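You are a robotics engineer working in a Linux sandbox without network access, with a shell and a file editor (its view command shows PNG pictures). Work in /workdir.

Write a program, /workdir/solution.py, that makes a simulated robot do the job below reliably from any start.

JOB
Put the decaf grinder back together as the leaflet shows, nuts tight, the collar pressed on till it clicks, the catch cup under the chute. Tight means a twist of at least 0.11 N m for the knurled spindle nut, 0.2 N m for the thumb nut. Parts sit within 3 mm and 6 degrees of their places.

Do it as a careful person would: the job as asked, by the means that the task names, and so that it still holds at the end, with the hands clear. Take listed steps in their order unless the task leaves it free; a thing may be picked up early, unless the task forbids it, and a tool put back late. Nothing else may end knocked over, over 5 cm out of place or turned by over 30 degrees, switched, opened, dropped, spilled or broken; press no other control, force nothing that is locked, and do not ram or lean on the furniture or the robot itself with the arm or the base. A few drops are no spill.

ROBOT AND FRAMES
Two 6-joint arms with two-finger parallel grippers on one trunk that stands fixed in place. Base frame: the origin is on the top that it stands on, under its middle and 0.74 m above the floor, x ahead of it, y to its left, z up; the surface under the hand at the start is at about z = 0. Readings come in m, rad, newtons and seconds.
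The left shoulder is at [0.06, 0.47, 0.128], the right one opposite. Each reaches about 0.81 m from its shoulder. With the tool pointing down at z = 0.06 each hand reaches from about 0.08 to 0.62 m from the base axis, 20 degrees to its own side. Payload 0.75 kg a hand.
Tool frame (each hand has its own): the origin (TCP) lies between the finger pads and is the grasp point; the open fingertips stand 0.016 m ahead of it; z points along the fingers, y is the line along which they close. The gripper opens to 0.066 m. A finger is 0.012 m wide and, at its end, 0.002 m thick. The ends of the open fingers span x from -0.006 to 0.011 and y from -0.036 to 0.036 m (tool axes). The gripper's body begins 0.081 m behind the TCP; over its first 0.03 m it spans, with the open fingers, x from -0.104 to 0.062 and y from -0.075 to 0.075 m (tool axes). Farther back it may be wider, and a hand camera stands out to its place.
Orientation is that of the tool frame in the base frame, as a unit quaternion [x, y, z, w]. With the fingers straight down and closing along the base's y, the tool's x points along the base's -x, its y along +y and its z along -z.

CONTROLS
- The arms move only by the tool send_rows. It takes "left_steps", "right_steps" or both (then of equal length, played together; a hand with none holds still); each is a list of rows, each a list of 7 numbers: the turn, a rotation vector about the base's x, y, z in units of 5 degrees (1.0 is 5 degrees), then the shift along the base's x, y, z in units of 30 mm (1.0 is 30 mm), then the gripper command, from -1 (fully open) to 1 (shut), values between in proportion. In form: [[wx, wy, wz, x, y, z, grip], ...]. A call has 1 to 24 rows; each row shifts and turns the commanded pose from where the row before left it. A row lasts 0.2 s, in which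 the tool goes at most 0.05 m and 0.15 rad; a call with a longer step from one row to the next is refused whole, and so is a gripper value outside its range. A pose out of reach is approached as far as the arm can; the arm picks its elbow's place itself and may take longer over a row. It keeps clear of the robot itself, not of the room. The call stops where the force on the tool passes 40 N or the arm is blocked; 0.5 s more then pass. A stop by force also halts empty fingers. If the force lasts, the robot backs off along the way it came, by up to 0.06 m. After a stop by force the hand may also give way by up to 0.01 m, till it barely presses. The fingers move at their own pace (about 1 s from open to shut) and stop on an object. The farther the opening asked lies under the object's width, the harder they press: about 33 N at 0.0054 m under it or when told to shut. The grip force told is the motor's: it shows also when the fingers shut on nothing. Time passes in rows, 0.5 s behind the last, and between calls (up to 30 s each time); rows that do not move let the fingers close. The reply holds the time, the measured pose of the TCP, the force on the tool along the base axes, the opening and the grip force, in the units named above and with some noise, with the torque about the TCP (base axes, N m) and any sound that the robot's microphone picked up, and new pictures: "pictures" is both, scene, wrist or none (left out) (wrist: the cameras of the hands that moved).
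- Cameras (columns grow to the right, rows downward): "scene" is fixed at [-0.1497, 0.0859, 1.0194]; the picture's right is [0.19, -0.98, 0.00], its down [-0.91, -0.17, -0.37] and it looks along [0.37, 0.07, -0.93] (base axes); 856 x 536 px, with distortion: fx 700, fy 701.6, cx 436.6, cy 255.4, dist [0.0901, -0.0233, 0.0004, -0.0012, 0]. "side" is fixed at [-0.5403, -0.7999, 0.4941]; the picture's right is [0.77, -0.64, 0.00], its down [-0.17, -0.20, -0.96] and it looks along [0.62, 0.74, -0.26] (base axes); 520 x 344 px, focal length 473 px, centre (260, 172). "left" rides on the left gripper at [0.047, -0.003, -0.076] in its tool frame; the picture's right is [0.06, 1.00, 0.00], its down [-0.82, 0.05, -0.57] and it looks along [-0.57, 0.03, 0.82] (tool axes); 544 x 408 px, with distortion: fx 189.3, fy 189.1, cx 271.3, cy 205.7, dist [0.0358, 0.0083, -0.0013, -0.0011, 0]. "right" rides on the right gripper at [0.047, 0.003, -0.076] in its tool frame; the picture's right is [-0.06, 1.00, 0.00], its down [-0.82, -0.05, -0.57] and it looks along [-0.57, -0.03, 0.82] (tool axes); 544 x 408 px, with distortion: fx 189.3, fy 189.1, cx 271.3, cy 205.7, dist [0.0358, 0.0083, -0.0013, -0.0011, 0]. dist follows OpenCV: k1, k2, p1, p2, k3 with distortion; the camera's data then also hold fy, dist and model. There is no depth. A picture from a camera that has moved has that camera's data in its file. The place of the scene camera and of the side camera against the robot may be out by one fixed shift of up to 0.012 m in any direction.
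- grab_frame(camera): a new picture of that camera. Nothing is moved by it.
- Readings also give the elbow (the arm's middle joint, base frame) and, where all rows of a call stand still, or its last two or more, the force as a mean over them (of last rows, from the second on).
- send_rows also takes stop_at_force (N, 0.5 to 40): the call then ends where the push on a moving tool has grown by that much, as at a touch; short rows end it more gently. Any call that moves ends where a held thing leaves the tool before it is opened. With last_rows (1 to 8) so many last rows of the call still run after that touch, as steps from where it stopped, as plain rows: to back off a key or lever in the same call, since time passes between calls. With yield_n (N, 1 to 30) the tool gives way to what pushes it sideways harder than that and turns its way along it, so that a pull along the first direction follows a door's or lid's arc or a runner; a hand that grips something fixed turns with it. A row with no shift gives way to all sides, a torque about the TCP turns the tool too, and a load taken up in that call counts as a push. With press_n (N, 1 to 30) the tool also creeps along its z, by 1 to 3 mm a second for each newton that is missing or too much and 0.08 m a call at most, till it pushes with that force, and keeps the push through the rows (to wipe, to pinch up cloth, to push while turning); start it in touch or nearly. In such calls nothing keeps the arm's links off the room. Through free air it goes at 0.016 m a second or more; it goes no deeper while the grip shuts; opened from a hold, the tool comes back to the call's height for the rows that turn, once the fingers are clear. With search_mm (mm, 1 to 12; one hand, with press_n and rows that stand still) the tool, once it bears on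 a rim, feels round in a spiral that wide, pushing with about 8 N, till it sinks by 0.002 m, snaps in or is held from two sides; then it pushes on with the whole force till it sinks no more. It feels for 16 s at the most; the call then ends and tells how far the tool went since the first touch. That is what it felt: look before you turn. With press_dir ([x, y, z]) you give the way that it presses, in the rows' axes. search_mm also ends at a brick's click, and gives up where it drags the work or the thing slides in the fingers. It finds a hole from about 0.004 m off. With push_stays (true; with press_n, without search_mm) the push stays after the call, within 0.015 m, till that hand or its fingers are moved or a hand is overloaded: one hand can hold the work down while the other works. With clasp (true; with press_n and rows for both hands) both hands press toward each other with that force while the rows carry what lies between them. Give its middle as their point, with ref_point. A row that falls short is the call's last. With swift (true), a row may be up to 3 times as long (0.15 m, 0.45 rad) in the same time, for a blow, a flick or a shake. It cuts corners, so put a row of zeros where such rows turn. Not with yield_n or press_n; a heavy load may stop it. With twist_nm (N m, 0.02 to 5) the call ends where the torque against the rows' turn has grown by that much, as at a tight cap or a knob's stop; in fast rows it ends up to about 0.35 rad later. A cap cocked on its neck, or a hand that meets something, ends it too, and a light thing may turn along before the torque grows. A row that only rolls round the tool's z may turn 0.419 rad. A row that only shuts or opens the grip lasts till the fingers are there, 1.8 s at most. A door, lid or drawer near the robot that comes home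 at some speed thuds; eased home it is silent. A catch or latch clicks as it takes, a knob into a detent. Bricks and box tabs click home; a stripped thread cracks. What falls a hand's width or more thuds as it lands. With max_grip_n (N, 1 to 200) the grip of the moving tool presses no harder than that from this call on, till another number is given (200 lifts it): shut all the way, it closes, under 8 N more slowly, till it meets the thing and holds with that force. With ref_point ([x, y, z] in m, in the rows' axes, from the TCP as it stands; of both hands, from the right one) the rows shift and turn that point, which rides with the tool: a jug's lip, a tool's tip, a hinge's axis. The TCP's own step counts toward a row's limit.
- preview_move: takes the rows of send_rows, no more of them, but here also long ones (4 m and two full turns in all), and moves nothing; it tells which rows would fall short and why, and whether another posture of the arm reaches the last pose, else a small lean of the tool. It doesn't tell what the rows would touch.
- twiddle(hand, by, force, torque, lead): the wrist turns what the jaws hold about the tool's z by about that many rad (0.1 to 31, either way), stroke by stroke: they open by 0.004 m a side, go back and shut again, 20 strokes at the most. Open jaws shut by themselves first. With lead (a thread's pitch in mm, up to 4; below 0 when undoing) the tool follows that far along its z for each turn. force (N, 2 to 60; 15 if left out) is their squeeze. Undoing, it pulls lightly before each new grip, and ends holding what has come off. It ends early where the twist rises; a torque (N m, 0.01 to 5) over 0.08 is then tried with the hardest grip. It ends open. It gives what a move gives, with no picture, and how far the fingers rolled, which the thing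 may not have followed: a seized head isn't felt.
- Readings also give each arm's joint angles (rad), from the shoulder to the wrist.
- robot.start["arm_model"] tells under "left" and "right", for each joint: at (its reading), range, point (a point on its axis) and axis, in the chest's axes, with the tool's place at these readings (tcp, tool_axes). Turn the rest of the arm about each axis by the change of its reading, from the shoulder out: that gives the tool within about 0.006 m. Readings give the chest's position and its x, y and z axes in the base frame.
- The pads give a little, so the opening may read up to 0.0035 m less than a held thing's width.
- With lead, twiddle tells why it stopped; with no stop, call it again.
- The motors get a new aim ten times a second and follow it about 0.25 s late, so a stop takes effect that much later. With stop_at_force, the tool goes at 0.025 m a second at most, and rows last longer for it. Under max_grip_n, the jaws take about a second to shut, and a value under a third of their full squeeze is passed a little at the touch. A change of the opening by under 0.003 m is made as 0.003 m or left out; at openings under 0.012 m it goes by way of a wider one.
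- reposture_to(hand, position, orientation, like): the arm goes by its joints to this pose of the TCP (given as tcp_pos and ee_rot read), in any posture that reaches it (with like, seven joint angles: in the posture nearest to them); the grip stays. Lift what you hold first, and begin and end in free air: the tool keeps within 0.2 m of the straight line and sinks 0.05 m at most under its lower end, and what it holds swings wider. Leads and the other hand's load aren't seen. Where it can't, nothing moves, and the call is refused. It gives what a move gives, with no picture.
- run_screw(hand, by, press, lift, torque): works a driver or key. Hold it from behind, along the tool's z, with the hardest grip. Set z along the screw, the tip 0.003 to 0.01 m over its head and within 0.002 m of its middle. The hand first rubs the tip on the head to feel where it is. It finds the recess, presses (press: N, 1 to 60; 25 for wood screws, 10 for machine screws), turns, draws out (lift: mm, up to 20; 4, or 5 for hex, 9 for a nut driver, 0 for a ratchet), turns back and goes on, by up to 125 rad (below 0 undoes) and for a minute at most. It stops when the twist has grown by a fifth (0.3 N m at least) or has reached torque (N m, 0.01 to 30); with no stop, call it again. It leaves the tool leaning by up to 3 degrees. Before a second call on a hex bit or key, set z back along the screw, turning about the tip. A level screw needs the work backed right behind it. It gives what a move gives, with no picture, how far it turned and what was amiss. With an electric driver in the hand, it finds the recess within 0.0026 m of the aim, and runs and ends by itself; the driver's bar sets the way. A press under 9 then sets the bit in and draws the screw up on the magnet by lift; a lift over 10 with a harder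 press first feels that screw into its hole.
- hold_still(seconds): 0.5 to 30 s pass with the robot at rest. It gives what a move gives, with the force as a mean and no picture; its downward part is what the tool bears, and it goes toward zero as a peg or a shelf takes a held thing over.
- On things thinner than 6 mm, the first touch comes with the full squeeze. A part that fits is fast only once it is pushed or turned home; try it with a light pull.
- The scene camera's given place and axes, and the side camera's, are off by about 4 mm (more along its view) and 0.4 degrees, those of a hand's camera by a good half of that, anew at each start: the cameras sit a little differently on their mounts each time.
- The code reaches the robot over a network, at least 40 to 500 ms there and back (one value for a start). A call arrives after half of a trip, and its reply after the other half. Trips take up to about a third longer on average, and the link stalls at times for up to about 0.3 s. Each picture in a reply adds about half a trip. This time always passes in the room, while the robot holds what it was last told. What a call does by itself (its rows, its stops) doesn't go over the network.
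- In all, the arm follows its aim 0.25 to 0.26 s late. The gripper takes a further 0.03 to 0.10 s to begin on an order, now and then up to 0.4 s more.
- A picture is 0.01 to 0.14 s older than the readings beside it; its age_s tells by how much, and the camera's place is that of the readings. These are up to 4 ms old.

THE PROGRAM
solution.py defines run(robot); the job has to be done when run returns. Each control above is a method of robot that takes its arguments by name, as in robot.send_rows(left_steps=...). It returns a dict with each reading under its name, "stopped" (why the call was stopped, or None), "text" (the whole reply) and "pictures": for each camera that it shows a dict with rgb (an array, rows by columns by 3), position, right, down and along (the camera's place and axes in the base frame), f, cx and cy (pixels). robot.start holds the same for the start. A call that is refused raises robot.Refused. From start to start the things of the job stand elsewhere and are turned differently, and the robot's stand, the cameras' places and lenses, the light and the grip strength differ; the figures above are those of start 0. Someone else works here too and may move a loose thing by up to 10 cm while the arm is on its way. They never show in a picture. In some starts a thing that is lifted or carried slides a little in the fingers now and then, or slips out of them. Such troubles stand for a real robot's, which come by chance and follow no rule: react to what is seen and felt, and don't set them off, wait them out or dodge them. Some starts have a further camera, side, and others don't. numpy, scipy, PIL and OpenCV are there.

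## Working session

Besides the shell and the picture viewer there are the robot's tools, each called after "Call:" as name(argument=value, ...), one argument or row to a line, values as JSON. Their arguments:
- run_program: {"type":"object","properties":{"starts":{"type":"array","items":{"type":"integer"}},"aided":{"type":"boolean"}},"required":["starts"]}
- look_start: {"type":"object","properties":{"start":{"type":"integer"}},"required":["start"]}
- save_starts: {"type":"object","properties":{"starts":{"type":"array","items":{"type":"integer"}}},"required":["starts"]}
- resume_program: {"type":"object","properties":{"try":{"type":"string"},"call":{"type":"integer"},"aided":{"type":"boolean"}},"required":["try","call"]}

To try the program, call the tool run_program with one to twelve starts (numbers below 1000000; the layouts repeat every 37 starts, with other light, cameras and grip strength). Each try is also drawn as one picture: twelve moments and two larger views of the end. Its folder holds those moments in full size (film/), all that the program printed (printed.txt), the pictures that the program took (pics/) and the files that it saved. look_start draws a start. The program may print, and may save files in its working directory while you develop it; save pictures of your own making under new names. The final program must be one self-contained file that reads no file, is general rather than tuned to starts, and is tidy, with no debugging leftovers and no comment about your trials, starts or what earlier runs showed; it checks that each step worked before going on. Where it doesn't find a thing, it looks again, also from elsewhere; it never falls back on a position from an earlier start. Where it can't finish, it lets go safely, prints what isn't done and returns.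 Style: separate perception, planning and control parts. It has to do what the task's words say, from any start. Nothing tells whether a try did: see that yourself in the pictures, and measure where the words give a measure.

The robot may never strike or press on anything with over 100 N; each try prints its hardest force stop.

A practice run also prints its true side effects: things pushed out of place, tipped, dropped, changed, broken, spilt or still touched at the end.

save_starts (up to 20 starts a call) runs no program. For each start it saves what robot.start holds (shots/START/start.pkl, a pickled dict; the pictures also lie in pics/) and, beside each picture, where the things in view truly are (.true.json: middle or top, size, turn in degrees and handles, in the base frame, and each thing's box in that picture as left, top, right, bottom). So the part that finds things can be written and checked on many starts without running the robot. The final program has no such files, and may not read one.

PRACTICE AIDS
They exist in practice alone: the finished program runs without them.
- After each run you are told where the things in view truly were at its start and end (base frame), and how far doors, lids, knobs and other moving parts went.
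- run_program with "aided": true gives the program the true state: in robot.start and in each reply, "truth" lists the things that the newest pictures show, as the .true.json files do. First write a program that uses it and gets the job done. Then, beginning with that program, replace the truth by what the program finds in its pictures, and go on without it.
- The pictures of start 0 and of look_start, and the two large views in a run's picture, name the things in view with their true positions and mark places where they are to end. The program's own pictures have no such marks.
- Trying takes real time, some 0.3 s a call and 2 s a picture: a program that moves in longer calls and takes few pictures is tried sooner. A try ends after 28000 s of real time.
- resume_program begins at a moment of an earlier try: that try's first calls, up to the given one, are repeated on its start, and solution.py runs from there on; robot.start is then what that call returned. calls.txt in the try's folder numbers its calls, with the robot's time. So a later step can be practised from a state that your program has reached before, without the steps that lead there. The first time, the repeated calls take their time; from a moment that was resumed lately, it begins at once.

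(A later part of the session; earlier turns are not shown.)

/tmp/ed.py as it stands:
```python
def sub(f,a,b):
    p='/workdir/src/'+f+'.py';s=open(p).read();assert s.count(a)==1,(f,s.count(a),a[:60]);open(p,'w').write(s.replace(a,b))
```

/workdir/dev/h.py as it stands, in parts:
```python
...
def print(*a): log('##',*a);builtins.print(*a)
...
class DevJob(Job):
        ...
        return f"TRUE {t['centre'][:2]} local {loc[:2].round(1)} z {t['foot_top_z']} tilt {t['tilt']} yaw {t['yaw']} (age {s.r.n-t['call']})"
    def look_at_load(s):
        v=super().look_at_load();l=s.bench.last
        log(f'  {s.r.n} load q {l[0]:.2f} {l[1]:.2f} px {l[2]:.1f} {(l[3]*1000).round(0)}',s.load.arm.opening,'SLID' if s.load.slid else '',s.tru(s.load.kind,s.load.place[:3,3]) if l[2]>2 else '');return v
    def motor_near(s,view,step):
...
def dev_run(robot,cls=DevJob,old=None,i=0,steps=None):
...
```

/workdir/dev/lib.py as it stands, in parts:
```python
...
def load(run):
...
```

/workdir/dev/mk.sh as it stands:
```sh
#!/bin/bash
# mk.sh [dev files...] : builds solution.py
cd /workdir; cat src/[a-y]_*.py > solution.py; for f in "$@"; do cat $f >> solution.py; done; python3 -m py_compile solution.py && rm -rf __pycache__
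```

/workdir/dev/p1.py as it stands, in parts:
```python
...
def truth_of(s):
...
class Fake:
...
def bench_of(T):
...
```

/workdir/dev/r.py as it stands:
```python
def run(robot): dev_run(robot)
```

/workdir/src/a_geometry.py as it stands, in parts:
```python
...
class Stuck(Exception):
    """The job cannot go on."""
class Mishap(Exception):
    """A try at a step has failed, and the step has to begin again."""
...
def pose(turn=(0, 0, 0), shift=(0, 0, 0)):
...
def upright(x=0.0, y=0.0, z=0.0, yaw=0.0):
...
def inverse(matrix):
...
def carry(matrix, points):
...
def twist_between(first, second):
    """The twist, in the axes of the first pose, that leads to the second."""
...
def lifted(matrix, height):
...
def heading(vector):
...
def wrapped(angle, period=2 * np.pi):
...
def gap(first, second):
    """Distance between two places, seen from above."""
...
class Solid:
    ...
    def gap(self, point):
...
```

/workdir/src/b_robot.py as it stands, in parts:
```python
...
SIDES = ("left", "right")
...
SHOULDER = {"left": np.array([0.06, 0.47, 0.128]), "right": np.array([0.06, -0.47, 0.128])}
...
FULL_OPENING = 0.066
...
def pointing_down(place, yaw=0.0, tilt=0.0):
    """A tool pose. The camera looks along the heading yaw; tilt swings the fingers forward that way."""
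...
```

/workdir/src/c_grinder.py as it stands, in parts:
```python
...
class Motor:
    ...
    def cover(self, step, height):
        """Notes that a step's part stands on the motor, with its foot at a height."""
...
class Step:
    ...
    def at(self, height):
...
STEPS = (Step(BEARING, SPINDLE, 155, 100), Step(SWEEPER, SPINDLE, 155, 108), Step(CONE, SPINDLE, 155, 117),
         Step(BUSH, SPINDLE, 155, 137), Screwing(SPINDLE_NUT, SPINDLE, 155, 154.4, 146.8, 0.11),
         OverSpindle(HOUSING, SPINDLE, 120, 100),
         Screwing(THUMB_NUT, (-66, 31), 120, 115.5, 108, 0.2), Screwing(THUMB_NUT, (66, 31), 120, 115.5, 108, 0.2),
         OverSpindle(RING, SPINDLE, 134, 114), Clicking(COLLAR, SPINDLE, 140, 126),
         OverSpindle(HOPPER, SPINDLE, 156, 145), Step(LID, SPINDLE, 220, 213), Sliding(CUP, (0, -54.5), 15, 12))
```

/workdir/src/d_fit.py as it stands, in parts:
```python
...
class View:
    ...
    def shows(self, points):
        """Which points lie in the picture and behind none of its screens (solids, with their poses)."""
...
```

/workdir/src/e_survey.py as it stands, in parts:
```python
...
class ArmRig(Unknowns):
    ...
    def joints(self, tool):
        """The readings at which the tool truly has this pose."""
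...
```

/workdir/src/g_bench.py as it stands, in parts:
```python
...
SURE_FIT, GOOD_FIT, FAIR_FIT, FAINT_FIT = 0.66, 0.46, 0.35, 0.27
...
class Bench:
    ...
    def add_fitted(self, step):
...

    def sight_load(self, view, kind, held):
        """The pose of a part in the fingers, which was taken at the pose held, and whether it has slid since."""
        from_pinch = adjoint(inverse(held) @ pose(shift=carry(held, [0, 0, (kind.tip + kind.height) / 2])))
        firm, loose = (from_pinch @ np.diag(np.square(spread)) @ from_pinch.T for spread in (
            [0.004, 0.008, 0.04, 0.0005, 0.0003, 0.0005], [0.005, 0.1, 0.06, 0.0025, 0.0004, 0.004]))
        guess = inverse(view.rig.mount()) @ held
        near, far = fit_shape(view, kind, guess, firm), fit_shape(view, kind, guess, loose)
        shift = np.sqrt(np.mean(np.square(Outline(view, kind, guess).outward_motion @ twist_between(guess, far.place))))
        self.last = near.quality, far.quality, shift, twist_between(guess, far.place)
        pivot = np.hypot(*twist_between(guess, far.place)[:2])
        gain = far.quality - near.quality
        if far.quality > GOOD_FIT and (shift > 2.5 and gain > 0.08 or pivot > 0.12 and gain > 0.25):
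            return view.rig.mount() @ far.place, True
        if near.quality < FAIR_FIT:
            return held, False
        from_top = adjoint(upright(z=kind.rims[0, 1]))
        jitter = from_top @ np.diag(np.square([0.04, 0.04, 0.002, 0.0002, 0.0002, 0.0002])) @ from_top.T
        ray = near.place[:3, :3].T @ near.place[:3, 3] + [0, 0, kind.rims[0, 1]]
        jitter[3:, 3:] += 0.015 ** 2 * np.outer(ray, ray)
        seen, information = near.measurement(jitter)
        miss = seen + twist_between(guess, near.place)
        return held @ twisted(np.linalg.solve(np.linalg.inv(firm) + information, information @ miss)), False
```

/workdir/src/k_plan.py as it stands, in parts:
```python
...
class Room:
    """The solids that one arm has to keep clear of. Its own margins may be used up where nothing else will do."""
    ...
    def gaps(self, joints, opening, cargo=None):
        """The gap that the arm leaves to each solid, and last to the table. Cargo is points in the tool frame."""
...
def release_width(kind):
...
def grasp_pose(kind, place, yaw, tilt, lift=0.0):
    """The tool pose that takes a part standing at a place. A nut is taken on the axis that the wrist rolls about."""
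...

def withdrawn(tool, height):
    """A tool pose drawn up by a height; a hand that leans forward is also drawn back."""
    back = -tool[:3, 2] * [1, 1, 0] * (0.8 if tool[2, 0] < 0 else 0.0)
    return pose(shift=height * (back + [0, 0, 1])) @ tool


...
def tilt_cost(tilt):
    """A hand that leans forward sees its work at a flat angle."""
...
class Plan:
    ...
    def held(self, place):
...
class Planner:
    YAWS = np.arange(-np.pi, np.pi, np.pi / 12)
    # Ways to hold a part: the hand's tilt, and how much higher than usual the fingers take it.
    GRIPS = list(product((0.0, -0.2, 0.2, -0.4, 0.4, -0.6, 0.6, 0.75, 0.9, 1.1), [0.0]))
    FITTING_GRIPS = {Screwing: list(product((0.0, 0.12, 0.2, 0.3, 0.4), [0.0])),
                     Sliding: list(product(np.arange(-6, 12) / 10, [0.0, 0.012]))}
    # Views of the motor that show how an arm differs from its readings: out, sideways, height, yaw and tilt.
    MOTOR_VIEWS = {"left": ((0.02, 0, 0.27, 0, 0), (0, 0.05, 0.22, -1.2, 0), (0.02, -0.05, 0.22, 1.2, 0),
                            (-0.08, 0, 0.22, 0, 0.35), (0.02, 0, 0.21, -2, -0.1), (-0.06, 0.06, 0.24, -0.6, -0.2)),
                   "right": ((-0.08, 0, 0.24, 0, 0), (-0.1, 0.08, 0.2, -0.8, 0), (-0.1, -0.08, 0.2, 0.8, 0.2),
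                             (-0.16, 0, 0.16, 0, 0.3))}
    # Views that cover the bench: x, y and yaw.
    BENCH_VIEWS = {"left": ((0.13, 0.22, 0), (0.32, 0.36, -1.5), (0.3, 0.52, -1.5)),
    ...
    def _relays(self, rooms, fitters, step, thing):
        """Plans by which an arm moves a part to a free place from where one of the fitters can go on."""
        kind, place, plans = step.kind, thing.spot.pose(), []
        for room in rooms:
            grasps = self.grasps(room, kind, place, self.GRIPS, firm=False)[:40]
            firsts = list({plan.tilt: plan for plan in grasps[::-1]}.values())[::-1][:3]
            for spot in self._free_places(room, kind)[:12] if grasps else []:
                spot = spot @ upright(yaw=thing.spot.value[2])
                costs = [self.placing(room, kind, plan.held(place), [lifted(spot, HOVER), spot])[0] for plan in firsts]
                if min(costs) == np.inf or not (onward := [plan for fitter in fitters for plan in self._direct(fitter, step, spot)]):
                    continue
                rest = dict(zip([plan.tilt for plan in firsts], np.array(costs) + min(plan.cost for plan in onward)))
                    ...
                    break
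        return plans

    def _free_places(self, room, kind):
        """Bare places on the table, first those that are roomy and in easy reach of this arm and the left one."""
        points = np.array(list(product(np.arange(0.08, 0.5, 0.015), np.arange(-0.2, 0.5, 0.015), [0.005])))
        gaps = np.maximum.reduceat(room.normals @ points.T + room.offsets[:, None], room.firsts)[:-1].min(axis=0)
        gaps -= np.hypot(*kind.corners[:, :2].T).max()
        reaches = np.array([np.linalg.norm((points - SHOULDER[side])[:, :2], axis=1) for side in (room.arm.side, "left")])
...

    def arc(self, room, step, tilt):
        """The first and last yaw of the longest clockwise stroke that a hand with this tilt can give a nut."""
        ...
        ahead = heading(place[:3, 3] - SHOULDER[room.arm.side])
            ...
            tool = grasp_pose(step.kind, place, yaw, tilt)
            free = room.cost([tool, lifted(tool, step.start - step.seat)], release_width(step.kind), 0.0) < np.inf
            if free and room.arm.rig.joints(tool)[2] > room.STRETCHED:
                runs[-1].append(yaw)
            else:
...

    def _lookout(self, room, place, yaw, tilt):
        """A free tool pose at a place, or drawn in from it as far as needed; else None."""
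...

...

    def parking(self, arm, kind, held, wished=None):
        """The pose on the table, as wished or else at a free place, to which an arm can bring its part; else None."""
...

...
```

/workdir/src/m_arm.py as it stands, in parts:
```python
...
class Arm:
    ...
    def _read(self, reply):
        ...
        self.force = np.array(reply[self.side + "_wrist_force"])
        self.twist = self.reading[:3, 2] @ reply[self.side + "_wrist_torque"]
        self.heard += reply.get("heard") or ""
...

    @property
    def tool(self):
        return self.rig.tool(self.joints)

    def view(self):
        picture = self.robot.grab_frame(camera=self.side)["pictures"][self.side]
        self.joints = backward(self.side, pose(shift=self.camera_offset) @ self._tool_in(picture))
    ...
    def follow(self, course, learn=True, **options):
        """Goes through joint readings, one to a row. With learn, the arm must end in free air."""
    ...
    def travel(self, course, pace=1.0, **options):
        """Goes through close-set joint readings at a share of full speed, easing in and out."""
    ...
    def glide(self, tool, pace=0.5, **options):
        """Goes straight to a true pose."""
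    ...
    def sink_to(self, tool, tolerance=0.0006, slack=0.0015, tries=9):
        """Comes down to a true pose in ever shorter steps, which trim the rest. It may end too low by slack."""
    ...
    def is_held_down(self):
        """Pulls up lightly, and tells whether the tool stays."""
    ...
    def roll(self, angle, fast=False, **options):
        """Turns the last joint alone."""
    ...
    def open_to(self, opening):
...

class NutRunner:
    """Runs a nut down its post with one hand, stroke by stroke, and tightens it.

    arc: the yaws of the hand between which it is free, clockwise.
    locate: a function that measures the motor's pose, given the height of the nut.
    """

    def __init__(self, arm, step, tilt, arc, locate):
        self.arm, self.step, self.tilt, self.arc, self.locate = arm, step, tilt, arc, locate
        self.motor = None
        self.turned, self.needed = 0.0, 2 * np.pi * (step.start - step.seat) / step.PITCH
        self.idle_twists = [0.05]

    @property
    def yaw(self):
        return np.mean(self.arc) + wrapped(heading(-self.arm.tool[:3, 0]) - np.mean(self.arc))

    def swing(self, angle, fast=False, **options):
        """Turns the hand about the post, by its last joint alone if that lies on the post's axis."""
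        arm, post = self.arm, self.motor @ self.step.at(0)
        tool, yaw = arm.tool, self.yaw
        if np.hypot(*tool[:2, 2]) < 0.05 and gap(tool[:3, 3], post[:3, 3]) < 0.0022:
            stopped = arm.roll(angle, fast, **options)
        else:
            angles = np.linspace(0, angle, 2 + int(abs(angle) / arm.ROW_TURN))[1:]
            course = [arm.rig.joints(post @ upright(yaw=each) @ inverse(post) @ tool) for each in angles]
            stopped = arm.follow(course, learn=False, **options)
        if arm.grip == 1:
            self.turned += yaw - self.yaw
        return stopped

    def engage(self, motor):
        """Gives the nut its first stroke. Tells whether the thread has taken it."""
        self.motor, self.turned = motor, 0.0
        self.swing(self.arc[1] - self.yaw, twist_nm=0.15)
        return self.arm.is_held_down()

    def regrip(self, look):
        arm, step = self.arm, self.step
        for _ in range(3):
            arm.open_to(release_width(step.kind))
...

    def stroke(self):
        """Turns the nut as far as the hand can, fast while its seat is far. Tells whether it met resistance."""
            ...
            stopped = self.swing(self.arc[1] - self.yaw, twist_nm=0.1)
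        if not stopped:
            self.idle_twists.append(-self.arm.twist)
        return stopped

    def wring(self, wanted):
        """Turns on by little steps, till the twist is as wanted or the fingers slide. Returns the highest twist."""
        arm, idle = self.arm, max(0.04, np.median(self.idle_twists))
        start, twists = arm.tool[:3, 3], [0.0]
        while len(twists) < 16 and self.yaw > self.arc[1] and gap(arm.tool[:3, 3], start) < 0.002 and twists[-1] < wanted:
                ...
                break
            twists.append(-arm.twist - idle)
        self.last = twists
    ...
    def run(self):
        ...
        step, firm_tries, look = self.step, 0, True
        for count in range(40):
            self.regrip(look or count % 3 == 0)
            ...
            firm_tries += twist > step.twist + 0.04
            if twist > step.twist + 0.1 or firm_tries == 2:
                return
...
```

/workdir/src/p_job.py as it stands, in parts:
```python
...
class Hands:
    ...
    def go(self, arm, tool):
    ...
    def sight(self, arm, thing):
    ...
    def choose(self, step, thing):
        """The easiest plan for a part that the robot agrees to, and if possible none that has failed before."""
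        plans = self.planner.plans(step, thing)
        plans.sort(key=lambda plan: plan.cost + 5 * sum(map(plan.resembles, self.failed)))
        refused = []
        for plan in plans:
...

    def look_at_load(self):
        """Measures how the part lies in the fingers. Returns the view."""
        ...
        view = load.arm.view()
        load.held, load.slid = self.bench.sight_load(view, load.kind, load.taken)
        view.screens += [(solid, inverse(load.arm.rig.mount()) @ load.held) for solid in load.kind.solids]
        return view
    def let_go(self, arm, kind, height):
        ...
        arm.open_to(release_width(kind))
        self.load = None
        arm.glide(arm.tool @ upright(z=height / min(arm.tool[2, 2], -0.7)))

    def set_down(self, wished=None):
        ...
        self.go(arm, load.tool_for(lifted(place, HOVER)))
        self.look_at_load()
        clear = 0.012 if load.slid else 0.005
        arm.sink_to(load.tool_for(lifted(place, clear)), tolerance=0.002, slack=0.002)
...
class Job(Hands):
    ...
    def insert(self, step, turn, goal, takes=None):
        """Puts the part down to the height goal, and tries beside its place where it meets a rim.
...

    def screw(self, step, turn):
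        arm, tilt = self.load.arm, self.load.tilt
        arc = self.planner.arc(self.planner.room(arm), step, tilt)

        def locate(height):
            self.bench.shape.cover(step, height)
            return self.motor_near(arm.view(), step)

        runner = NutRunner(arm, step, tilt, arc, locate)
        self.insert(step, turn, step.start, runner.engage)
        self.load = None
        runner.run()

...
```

```bash
cd /tmp && grep -h SLID /workdir/runs/033_start{49,50,72}/log.txt | cut -c1-62,120-160; grep -h -B2 SLIP /workdir/runs/033_start{50,72}/log.txt | grep -E "call|SLIP" | cut -c1-150; cat > e3.py <<'E'
from ed import sub
sub('g_bench','if far.quality > GOOD_FIT and (shift > 2.5','if far.quality > SURE_FIT and (shift > 2.5')
sub('p_job','''        load.held, load.slid = self.bench.sight_load(view, load.kind, load.taken)
''','''        load.held, moved = self.bench.sight_load(view, load.kind, load.taken)
        change = twist_between(load.taken, load.held)
        load.slid = moved and (np.hypot(*change[:2]) > 0.08 or np.linalg.norm(change[3:]) > 0.005)
''')
sub('m_arm','''        self.twist = self.reading[:3, 2] @ reply[self.side + "_wrist_torque"]''','''        self.twist = reply[self.side + "_wrist_torque"][2]''')
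sub('m_arm','self.idle_twists.append(-self.arm.twist)','self.idle_twists.append(self.arm.twist)')
sub('m_arm','twists.append(-arm.twist - idle)','twists.append(arm.twist - self.idle)')
sub('m_arm','''        arm, idle = self.arm, max(0.04, np.median(self.idle_twists))
''','''        arm = self.arm
''')
sub('m_arm','''    def swing(self, angle''','''    @property
    def idle(self):
        """The twist that the joints' own friction shows."""
        return np.clip(np.percentile(self.idle_twists, 35), 0.04, 0.16)

    def swing(self, angle''')
sub('m_arm','''        if not stopped:
            self.idle_twists.append(self.arm.twist)
        return stopped
''','''        if stopped or self.turned > self.needed - 4 and self.arm.twist > self.idle + 0.2:
            return True
        self.idle_twists.append(self.arm.twist)
        return False
''')
a=open('/workdir/src/m_arm.py').read();old=a[a.index('    def regrip(self'):a.index('    def stroke(self')]
sub('m_arm',old,'''    def _grasp(self, yaw):
        step = self.step
        return grasp_pose(step.kind, self.motor @ step.at(step.seat + step.LIFT), yaw, self.tilt, lift=step.LIFT * bool(self.tilt))

    def regrip(self, look):
        """Opens, turns back, and takes the nut anew. A leaning hand goes round the nut, and need not be as exact."""
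        arm, step = self.arm, self.step
        tolerance, slack = (0.002, 0.0035) if self.tilt else (0.0009, 0.0018)
        for _ in range(4):
            arm.open_to(release_width(step.kind))
            if self.tilt:
                yaws = np.linspace(self.yaw, self.arc[0], 3 + int(abs(self.arc[0] - self.yaw) / 0.1))
                arm.travel([arm.rig.joints(lifted(self._grasp(yaw), 0.004)) for yaw in yaws])
            else:
                self.swing(self.arc[0] - self.yaw, fast=True)
            if look:
                self.motor = self.locate(max(step.seat, step.start - step.PITCH * self.turned / (2 * np.pi)))
            if arm.sink_to(self._grasp(self.arc[0]), tolerance, slack, tries=5) < 0.0045:
                arm.open_to(0.0)
            if abs(arm.opening - step.kind.width) < 0.004:
                return
            look = True
            arm.open_to(release_width(step.kind))
            arm.glide(lifted(self._grasp(self.yaw), 0.025))
        raise Stuck(f"the fingers do not find the {step.kind.name} on its post")

''')
sub('m_arm','for count in range(40):','for count in range(50):')
sub('m_arm','self.idle_twists = [0.05]','self.idle_twists = [0.06]')
sub('k_plan','''            free = room.cost([tool, lifted(tool, step.start - step.seat)], release_width(step.kind), 0.0) < np.inf
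            if free and room.arm.rig.joints(tool)[2] > room.STRETCHED:
''','''            joints, opening = room.arm.rig.joints(tool), release_width(step.kind)
            free = room.cost([tool, lifted(tool, step.start - step.seat)], opening, 0.0) < np.inf
            if tilt:
                free = free and joints[2] > room.SUPPLE - 0.12 and room.gaps(joints, opening, rise=0.005).min() > 0.004
            if free and joints[2] > room.STRETCHED:
''')
sub('k_plan','room.gaps(joints, opening, rise=0.005).min() > 0.004','room.gaps(room.arm.rig.joints(lifted(tool, 0.004)), opening).min() > 0.004')
sub('k_plan','(0.0, 0.12, 0.2, 0.3, 0.4)','(0.0, 0.2, 0.3, 0.4, 0.5)')
sub('k_plan','''    def parking(self''','''    def peek(self, thing):
        """An arm, and a pose from which it sees a part from near by; else None."""
        options = []
        for arm in self.arms.values():
            room = self.room(arm)
            for height, yaw, tilt in product((0.07, 0.11), self.YAWS[::2], (0.0, -0.4, 0.4, 0.8)):
                tool = pointing_down(carry(thing.spot.pose(), [0, 0, thing.kind.height]), yaw, tilt) @ upright(z=-height)
                options.append((room.cost([tool], FULL_OPENING, 0.0) + tilt_cost(tilt) + 20 * height, arm, tool))
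        cost, arm, tool = min(options, key=lambda option: option[0])
        return (arm, tool) if cost < np.inf else None

    def parking(self''')
sub('p_job','''                return plan
        raise Mishap(f"no hand can get at the {thing.kind.name}")
''','''                return plan
        if thing.measured or (peek := self.planner.peek(thing)) is None:
            raise Mishap(f"no hand can get at the {thing.kind.name}")
        self.go(*peek)
        self.sight(peek[0], thing)
        return self.choose(step, thing)
''')
sub('p_job','''        """The easiest plan for a part that the robot agrees to, and if possible none that has failed before."""''','''        """The easiest plan for a part that the robot agrees to, and if possible none that has failed before.

        Where there is none, a close look may show that there is room after all.
        """''')
E
python3 e3.py && cd /workdir/dev && export OMP_NUM_THREADS=1 OPENBLAS_NUM_THREADS=1 && cat > c8.py <<'E'
from p1 import *
for s in range(37):
    b=bench_of(truth_of(s));b.things=[];arms={h:Fake(h) for h in SIDES};P=Planner(b,arms)
    for st in STEPS[:4]: b.add_fitted(st)
    for st in STEPS[4:8]:
        if isinstance(st,Screwing):
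            room=P.room(arms['left']);arcs=[np.subtract(*P.arc(room,st,t)) for t in (0,.2,.3,.4,.5)];q3=arms['left'].rig.joints(grasp_pose(st.kind,b.motor.pose()@st.at(st.seat),0,0))[2]
            if q3<.95 or arcs[0]<4: print(s,st.place*1000,'q3 %.2f'%q3,np.array(arcs))
        b.add_fitted(st)
E
python3 c8.py
```

```text
  776 load q 0.40 0.54 px 2.5 [-96. -32.   2.   1.  -2.  -1.] 6, 0.251] tilt 7 yaw -99.0 (age 0)
  841 load q 0.35 0.53 px 3.1 [-89. -29.  -3.   1.  -3.  -0.] 6, 0.261] tilt 6 yaw -97.0 (age 0)
  844 load q 0.53 0.62 px 3.3 [-62. -23.  -4.   1.  -3.  -3.] 0.021, 0.052] tilt 3 yaw -138.0 (age 0)
  100 load q 0.45 0.58 px 3.7 [ 57. 212.  -3.   5.  -1.  -5.]  0.108] tilt 0 yaw -46.0 (age 0)
  74 load q 0.46 0.55 px 3.6 [223.  68.  23.   2.  -4.  -5.] 00.108] tilt 0 yaw -44.0 (age 0)
   call 778 {'stopped in row 6 (right hand)': 'the held thing left the tool; the commanded pose is now the measured one'} stopped in row 6 (right hand
   SLIP [{'name': 'ring burr', 'centre': [0.412, -0.233, 0.014], 'size': [0.049, 0.048, 0.028], 'yaw': -129.0, 'tilt': 0, 'foot_top_z': [0.0, 0.028], 
   call 541 {'stopped in row 1 (right hand)': 'the held thing left the tool; the commanded pose is now the measured one'} stopped in row 1 (right hand
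   SLIP [{'name': 'thumb nut', 'centre': [0.518, -0.218, 0.007], 'size': [0.026, 0.025, 0.014], 'yaw': 25.0, 'tilt': 0, 'foot_top_z': [0.0, 0.014], 'c
13 [ 0. 31.] q3 0.82 [5.4 2.6 2.8 2.8 3. ]
13 [66. 31.] q3 0.20 [0.  0.  1.  1.1 1. ]
15 [-66.  31.] q3 0.40 [0.  1.  1.4 1.5 1. ]
35 [ 0. 31.] q3 0.89 [5.4 3.  3.  3.  3. ]
35 [66. 31.] q3 0.49 [0.  0.8 1.1 1.1 1. ]
36 [-66.  31.] q3 0.95 [5.4 1.8 1.6 1.5 1. ]
```

```bash
cd /tmp && cat > e4.py <<'E'
from ed import sub
def between(f,a,b):
    s=open('/workdir/src/'+f+'.py').read();return s[s.index(a):s.index(b)] if b else s[s.index(a):]
sub('g_bench','if far.quality > SURE_FIT and (shift > 2.5','if far.quality > proof and (shift > 2.5')
sub('g_bench','''    def sight_load(self, view, kind, held):
        """The pose of a part in the fingers, which was taken at the pose held, and whether it has slid since."""''','''    def sight_load(self, view, kind, held, proof):
        """The pose of a part in the fingers, and whether a fit as good as proof shows it to have left the pose held."""''')
sub('p_job','def look_at_load(self):','def look_at_load(self, proof=GOOD_FIT):')
sub('p_job','load.kind, load.taken)','load.kind, load.taken, proof)')
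sub('p_job','''        self.look_at_load()
        if load.slid and (load''','''        self.look_at_load(SURE_FIT)
        if load.slid and (load''')
sub('m_arm','''self.twist = reply[self.side + "_wrist_torque"][2]''','''self.twist = -self.reading[:3, 2] @ reply[self.side + "_wrist_torque"]''')
sub('k_plan','''def withdrawn(''','''def nut_grasp(step, motor, yaw, tilt, lean):
    """The tool pose that takes a nut on its post. lean swings the whole hand toward its shoulder, whatever the yaw."""
    place = motor @ step.at(step.seat + step.LIFT)
    middle = carry(place, [0, 0, 0.7 * step.kind.height])
    ahead = heading(middle - SHOULDER["left"])
    swing = pose(lean * np.array([np.sin(ahead), -np.cos(ahead), 0]), middle) @ pose(shift=-middle)
    return swing @ grasp_pose(step.kind, place, yaw, tilt, 0.012 * lean)


def withdrawn(''')
sub('k_plan',between('k_plan','    def arc(self','    def _lookout('),'''    def arc(self, room, step, tilt, lean=0.0):
        """The first and last yaw of the longest clockwise stroke that a hand can give a nut."""
        motor = self.bench.motor.pose()
        ahead = heading(carry(motor, [*step.place, 0]) - SHOULDER[room.arm.side])
        runs = [[]]
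        for yaw in ahead + np.arange(2.7, -2.71, -0.1):
            tool = nut_grasp(step, motor, yaw, tilt, lean)
            free = room.cost([tool, lifted(tool, step.start - step.seat)], release_width(step.kind), 0.0) < np.inf
            if free and room.arm.rig.joints(tool)[2] > room.STRETCHED:
                runs[-1].append(yaw)
            else:
                runs.append([])
        longest = max(runs, key=len) or [ahead]
        return longest[0], longest[-1]

    def lean(self, arm, step):
        """The least lean with which an arm reaches a nut on its post without being stretched."""
        for lean in np.arange(0, 0.25, 0.01):
            if arm.rig.joints(nut_grasp(step, self.bench.motor.pose(), 0.0, 0.0, lean))[2] > Room.STRETCHED + 0.08:
                break
        return lean

''')
sub('k_plan','(0.0, 0.2, 0.3, 0.4, 0.5)','(0.0, 0.2, 0.3, 0.4)')
sub('m_arm',between('m_arm','class NutRunner:','    def stroke(self'),'''class NutRunner:
    """Runs a nut down its post with one hand, stroke by stroke, and tightens it.

    arc: the yaws between which the hand, with this lean, is free to roll clockwise.
    locate: a function that measures the motor's pose, given the height of the nut.
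    """

    def __init__(self, arm, step, lean, arc, locate):
        self.arm, self.step, self.lean, self.arc, self.locate = arm, step, lean, arc, locate
        self.motor = None
        self.turned, self.needed = 0.0, 2 * np.pi * (step.start - step.seat) / step.PITCH
        self.idle_twists = [0.05]

    @property
    def yaw(self):
        return np.mean(self.arc) + wrapped(heading(-self.arm.tool[:3, 0]) - np.mean(self.arc))

    @property
    def idle(self):
        """The twist that the joint's own friction shows."""
        return np.clip(np.median(self.idle_twists), 0.04, 0.14)

    def swing(self, angle, fast=False, **options):
        """Turns the hand by its last joint alone if that points at the nut, else by all joints about the post."""
        arm, post = self.arm, self.motor @ self.step.at(0)
        tool, yaw = arm.tool, self.yaw
        upright_over_post = np.hypot(*tool[:2, 2]) < 0.05 and gap(tool[:3, 3], post[:3, 3]) < 0.0022
        if upright_over_post or self.lean and self.turned:
            stopped = arm.roll(angle, fast, **options)
        else:
            angles = np.linspace(0, angle, 2 + int(abs(angle) / arm.ROW_TURN))[1:]
            course = [arm.rig.joints(post @ upright(yaw=each) @ inverse(post) @ tool) for each in angles]
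            stopped = arm.follow(course, learn=False, **options)
        if arm.grip == 1:
            self.turned += yaw - self.yaw
        return stopped

    def engage(self, motor, last_yaw):
        """Gives the nut its first stroke, as it was brought. Tells whether the thread has taken it."""
        self.motor, self.turned = motor, 0.0
        self.swing(-((self.yaw - last_yaw) % (2 * np.pi)), twist_nm=0.15)
        return self.arm.is_held_down()

    def _grasp(self, yaw):
        return nut_grasp(self.step, self.motor, yaw, 0.0, self.lean)

    def regrip(self, look):
        """Opens, turns back, and takes the nut anew. Where the hand is far off, it comes down afresh from above."""
        arm, step = self.arm, self.step
        tolerance, slack = (0.0018, 0.003) if self.lean else (0.0009, 0.0018)
        for tries in range(4):
            arm.open_to(release_width(step.kind))
            afresh = tries or np.linalg.norm(twist_between(arm.tool, self._grasp(self.yaw))[:2]) > 0.07
            if afresh:
                arm.glide(lifted(self._grasp(self.yaw), 0.02), pace=0.3)
            self.swing(self.arc[0] - self.yaw, fast=True)
            if look or afresh:
                self.motor = self.locate(max(step.seat, step.start - step.PITCH * self.turned / (2 * np.pi)))
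            if arm.sink_to(self._grasp(self.arc[0]), tolerance, slack, tries=7 if afresh else 5) < 0.004:
                arm.open_to(0.0)
            if abs(arm.opening - step.kind.width) < 0.004:
                return
        raise Stuck(f"the fingers do not find the {step.kind.name} on its post")

''')
sub('m_arm','range(50)','range(40)')
sub('m_arm','if twist > step.twist + 0.1 or firm_tries == 2:','if twist > step.twist + 0.1 and not self.lean or firm_tries == 2:')
sub('p_job',between('p_job','    def screw(self','        self.load = None\n        runner.run()'),'''    def screw(self, step, turn):
        arm = self.load.arm
        room, lean = self.planner.room(arm), self.planner.lean(arm, step)

        def locate(height):
            self.bench.shape.cover(step, height)
            return self.motor_near(arm.view(), step)

        runner = NutRunner(arm, step, lean, self.planner.arc(room, step, 0.0, lean), locate)
        last_yaw = self.planner.arc(room, step, self.load.tilt)[1]
        self.insert(step, turn, step.start, lambda motor: runner.engage(motor, last_yaw))
''')
E
python3 e4.py && cd /workdir/dev && sed -i 's/def look_at_load(s):/def look_at_load(s,*a):/; s/v=super().look_at_load();/v=super().look_at_load(*a);/' h.py && sed -i "s/arcs=\[np.subtract(\*P.arc(room,st,t)) for t in (0,.2,.3,.4,.5)\]/L=P.lean(arms['left'],st);arcs=[np.subtract(*P.arc(room,st,0,L)),L]+[np.subtract(*P.arc(room,st,t)) for t in (0,.2,.3,.4)]/; s/range(37)/(13,15,35,36)/" c8.py && export OMP_NUM_THREADS=1 OPENBLAS_NUM_THREADS=1 && python3 c8.py && python3 -c "
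import pickle
for r,i in(('033_start72',7),('033_start52',6),('033_start62',1)): print(r,pickle.load(open(f'/workdir/runs/{r}/rec.pkl','rb'))['marks'][i][0])"
cat > e_res.py <<'E'
def run(robot): dev_run(robot,old='033_start72',i=7,steps=8)
E
cd .. && dev/mk.sh dev/h.py dev/e_res.py
```

```text
13 [ 0. 31.] q3 0.82 [5.4 0.  5.4 3.4 3.4 3.2]
13 [66. 31.] q3 0.20 [5.4  0.16 0.   1.6  2.2  2.4 ]
15 [-66.  31.] q3 0.40 [5.4  0.13 0.   2.   2.4  2.6 ]
35 [ 0. 31.] q3 0.89 [5.4 0.  5.4 3.8 3.6 3.4]
35 [66. 31.] q3 0.49 [5.4  0.11 0.   2.2  2.6  2.6 ]
36 [-66.  31.] q3 0.95 [5.4 0.  5.4 4.2 3.8 3.6]
033_start72 526
033_start52 551
033_start62 82
```

Call:
resume_program(
  try="033_start72",
  call=526,
  aided=true,
)

```text
start 72: the program ran to its end; ended at 1174 s after 183 calls; force stops 0; side effects: none; picture: runs/034_start72/film.png
truly, at the start (base frame, m): grinder motor middle [0.387, 0.097, 0.078], turned -93.0 degrees; brass bearing middle [0.155, 0.143, 0.004], turned -70.0 degrees; sweeper middle [0.321, 0.459, 0.005], turned -154.0 degrees; cone burr middle [0.253, -0.024, 0.01], turned -98.0 degrees; red bush middle [0.432, 0.239, 0.005], turned 92.0 degrees; burr housing middle [0.281, 0.317, 0.017], turned 172.0 degrees; ring burr middle [0.324, -0.105, 0.014], turned -175.0 degrees; bean hopper middle [0.41, -0.126, 0.038], turned 73.0 degrees; knobbed lid middle [0.139, -0.036, 0.014], turned 1.0 degrees; catch cup middle [0.152, 0.062, 0.029], turned 113.0 degrees; knurled spindle nut middle [0.168, 0.296, 0.006], turned -70.0 degrees; thumb nut middle [0.52, -0.217, 0.007], turned 36.0 degrees; thumb nut middle [0.588, 0.008, 0.007], turned 82.0 degrees; grind collar middle [0.306, -0.233, 0.015], turned 92.0 degrees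; grinder leaflet middle [0.603, 0.31, 0.133], turned -89.0 degrees; tap handle middle [0.335, -0.48, 0.07], turned 90.0 degrees
truly, at the end (base frame, m): grinder motor middle [0.387, 0.098, 0.078], turned -94.0 degrees; brass bearing middle [0.418, 0.096, 0.104], turned -80.0 degrees; sweeper middle [0.419, 0.096, 0.112], turned 131.0 degrees; cone burr middle [0.418, 0.096, 0.127], turned -64.0 degrees; red bush middle [0.418, 0.096, 0.141], turned 179.0 degrees; burr housing middle [0.418, 0.096, 0.117], turned 86.0 degrees; ring burr middle [0.324, -0.105, 0.014], turned -175.0 degrees; bean hopper middle [0.41, -0.126, 0.038], turned 73.0 degrees; knobbed lid middle [0.139, -0.036, 0.014], turned 1.0 degrees; catch cup middle [0.152, 0.062, 0.029], turned 113.0 degrees; knurled spindle nut middle [0.418, 0.096, 0.153], turned -22.0 degrees; thumb nut middle [0.414, 0.031, 0.115], turned 128.0 degrees; thumb nut middle [0.422, 0.162, 0.115], turned -55.0 degrees; grind collar middle [0.306, -0.233, 0.015], turned 92.0 degrees; tap handle middle [0.275, -0.48, 0.07], turned 90.0 degrees; tap handle middle [0.335, -0.48, 0.07], turned 90.0 degrees
Trying again: a part has slipped out of the right hand.
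fitted 8
calls 182 real 456s
```

```bash
cd /workdir/runs && d=$(ls -dt */ | head -1); echo $d; grep -E "plan|engage|wring|stroke|##|lower|fitted" $d/log.txt | cut -c1-150 | tail -24
```

```text
034_start72/
  6 plan right cost 14.5 yaw 0.52 tilt 0.0 lift 0.0 skew 0.0 [ 0.23 -0.08] at [ 514.72 -210.12    0.  ] [[0.52, -0.217, 0.007], [0.423, 0.163, 0.115]]
## Trying again: a part has slipped out of the right hand.
  60 plan right cost 14.5 yaw 0.52 tilt 0.0 lift 0.0 skew 0.0 [ 0.22 -0.08] at [ 518.04 -210.2     0.  ] [[0.523, -0.217, 0.007], [0.423, 0.163, 0.115
  84 plan left cost 12.6 yaw -1.31 tilt 0.4 lift 0.0 skew 0.0 None at [215.28 -77.23 788.88] [[0.22, -0.084, 0.007], [0.423, 0.163, 0.115]]
  114 lower True foot 115.6 goal 115.5 F [ 1.9 -5.3 14.4]
   118 engage True turned 2.2 arc [ 1.81 -3.59] 31s
   127 stroke 7.6 twist 0.00 False 12s
   133 stroke 13.0 twist 0.05 False 12s
   137 stroke 18.4 twist 0.00 False 13s
   142 stroke 23.7 twist 0.05 False 12s
   146 stroke 29.1 twist 0.04 False 12s
   151 stroke 34.5 twist -0.00 False 14s
   159 stroke 36.8 twist 0.13 True 20s
   168 wring [ 0.    0.1   0.04  0.06 -0.01  0.17  0.2   0.26  0.3   0.36] 0.0239 35s
   174 stroke 37.3 twist -0.02 True 8s
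   178 wring [0.   0.11 0.22 0.3  0.34] 0.0239 16s
  181 fitted TRUE [0.414, 0.031] local [65.  31.6] z [0.108, 0.122] tilt 0 yaw 128.0 (age 0)
## fitted 8
## calls 182 real 456s
```

```bash
cd /workdir && cp -r src /tmp/src_bak4 && dev/mk.sh dev/h.py dev/r.py
```

```text
(no output)
```

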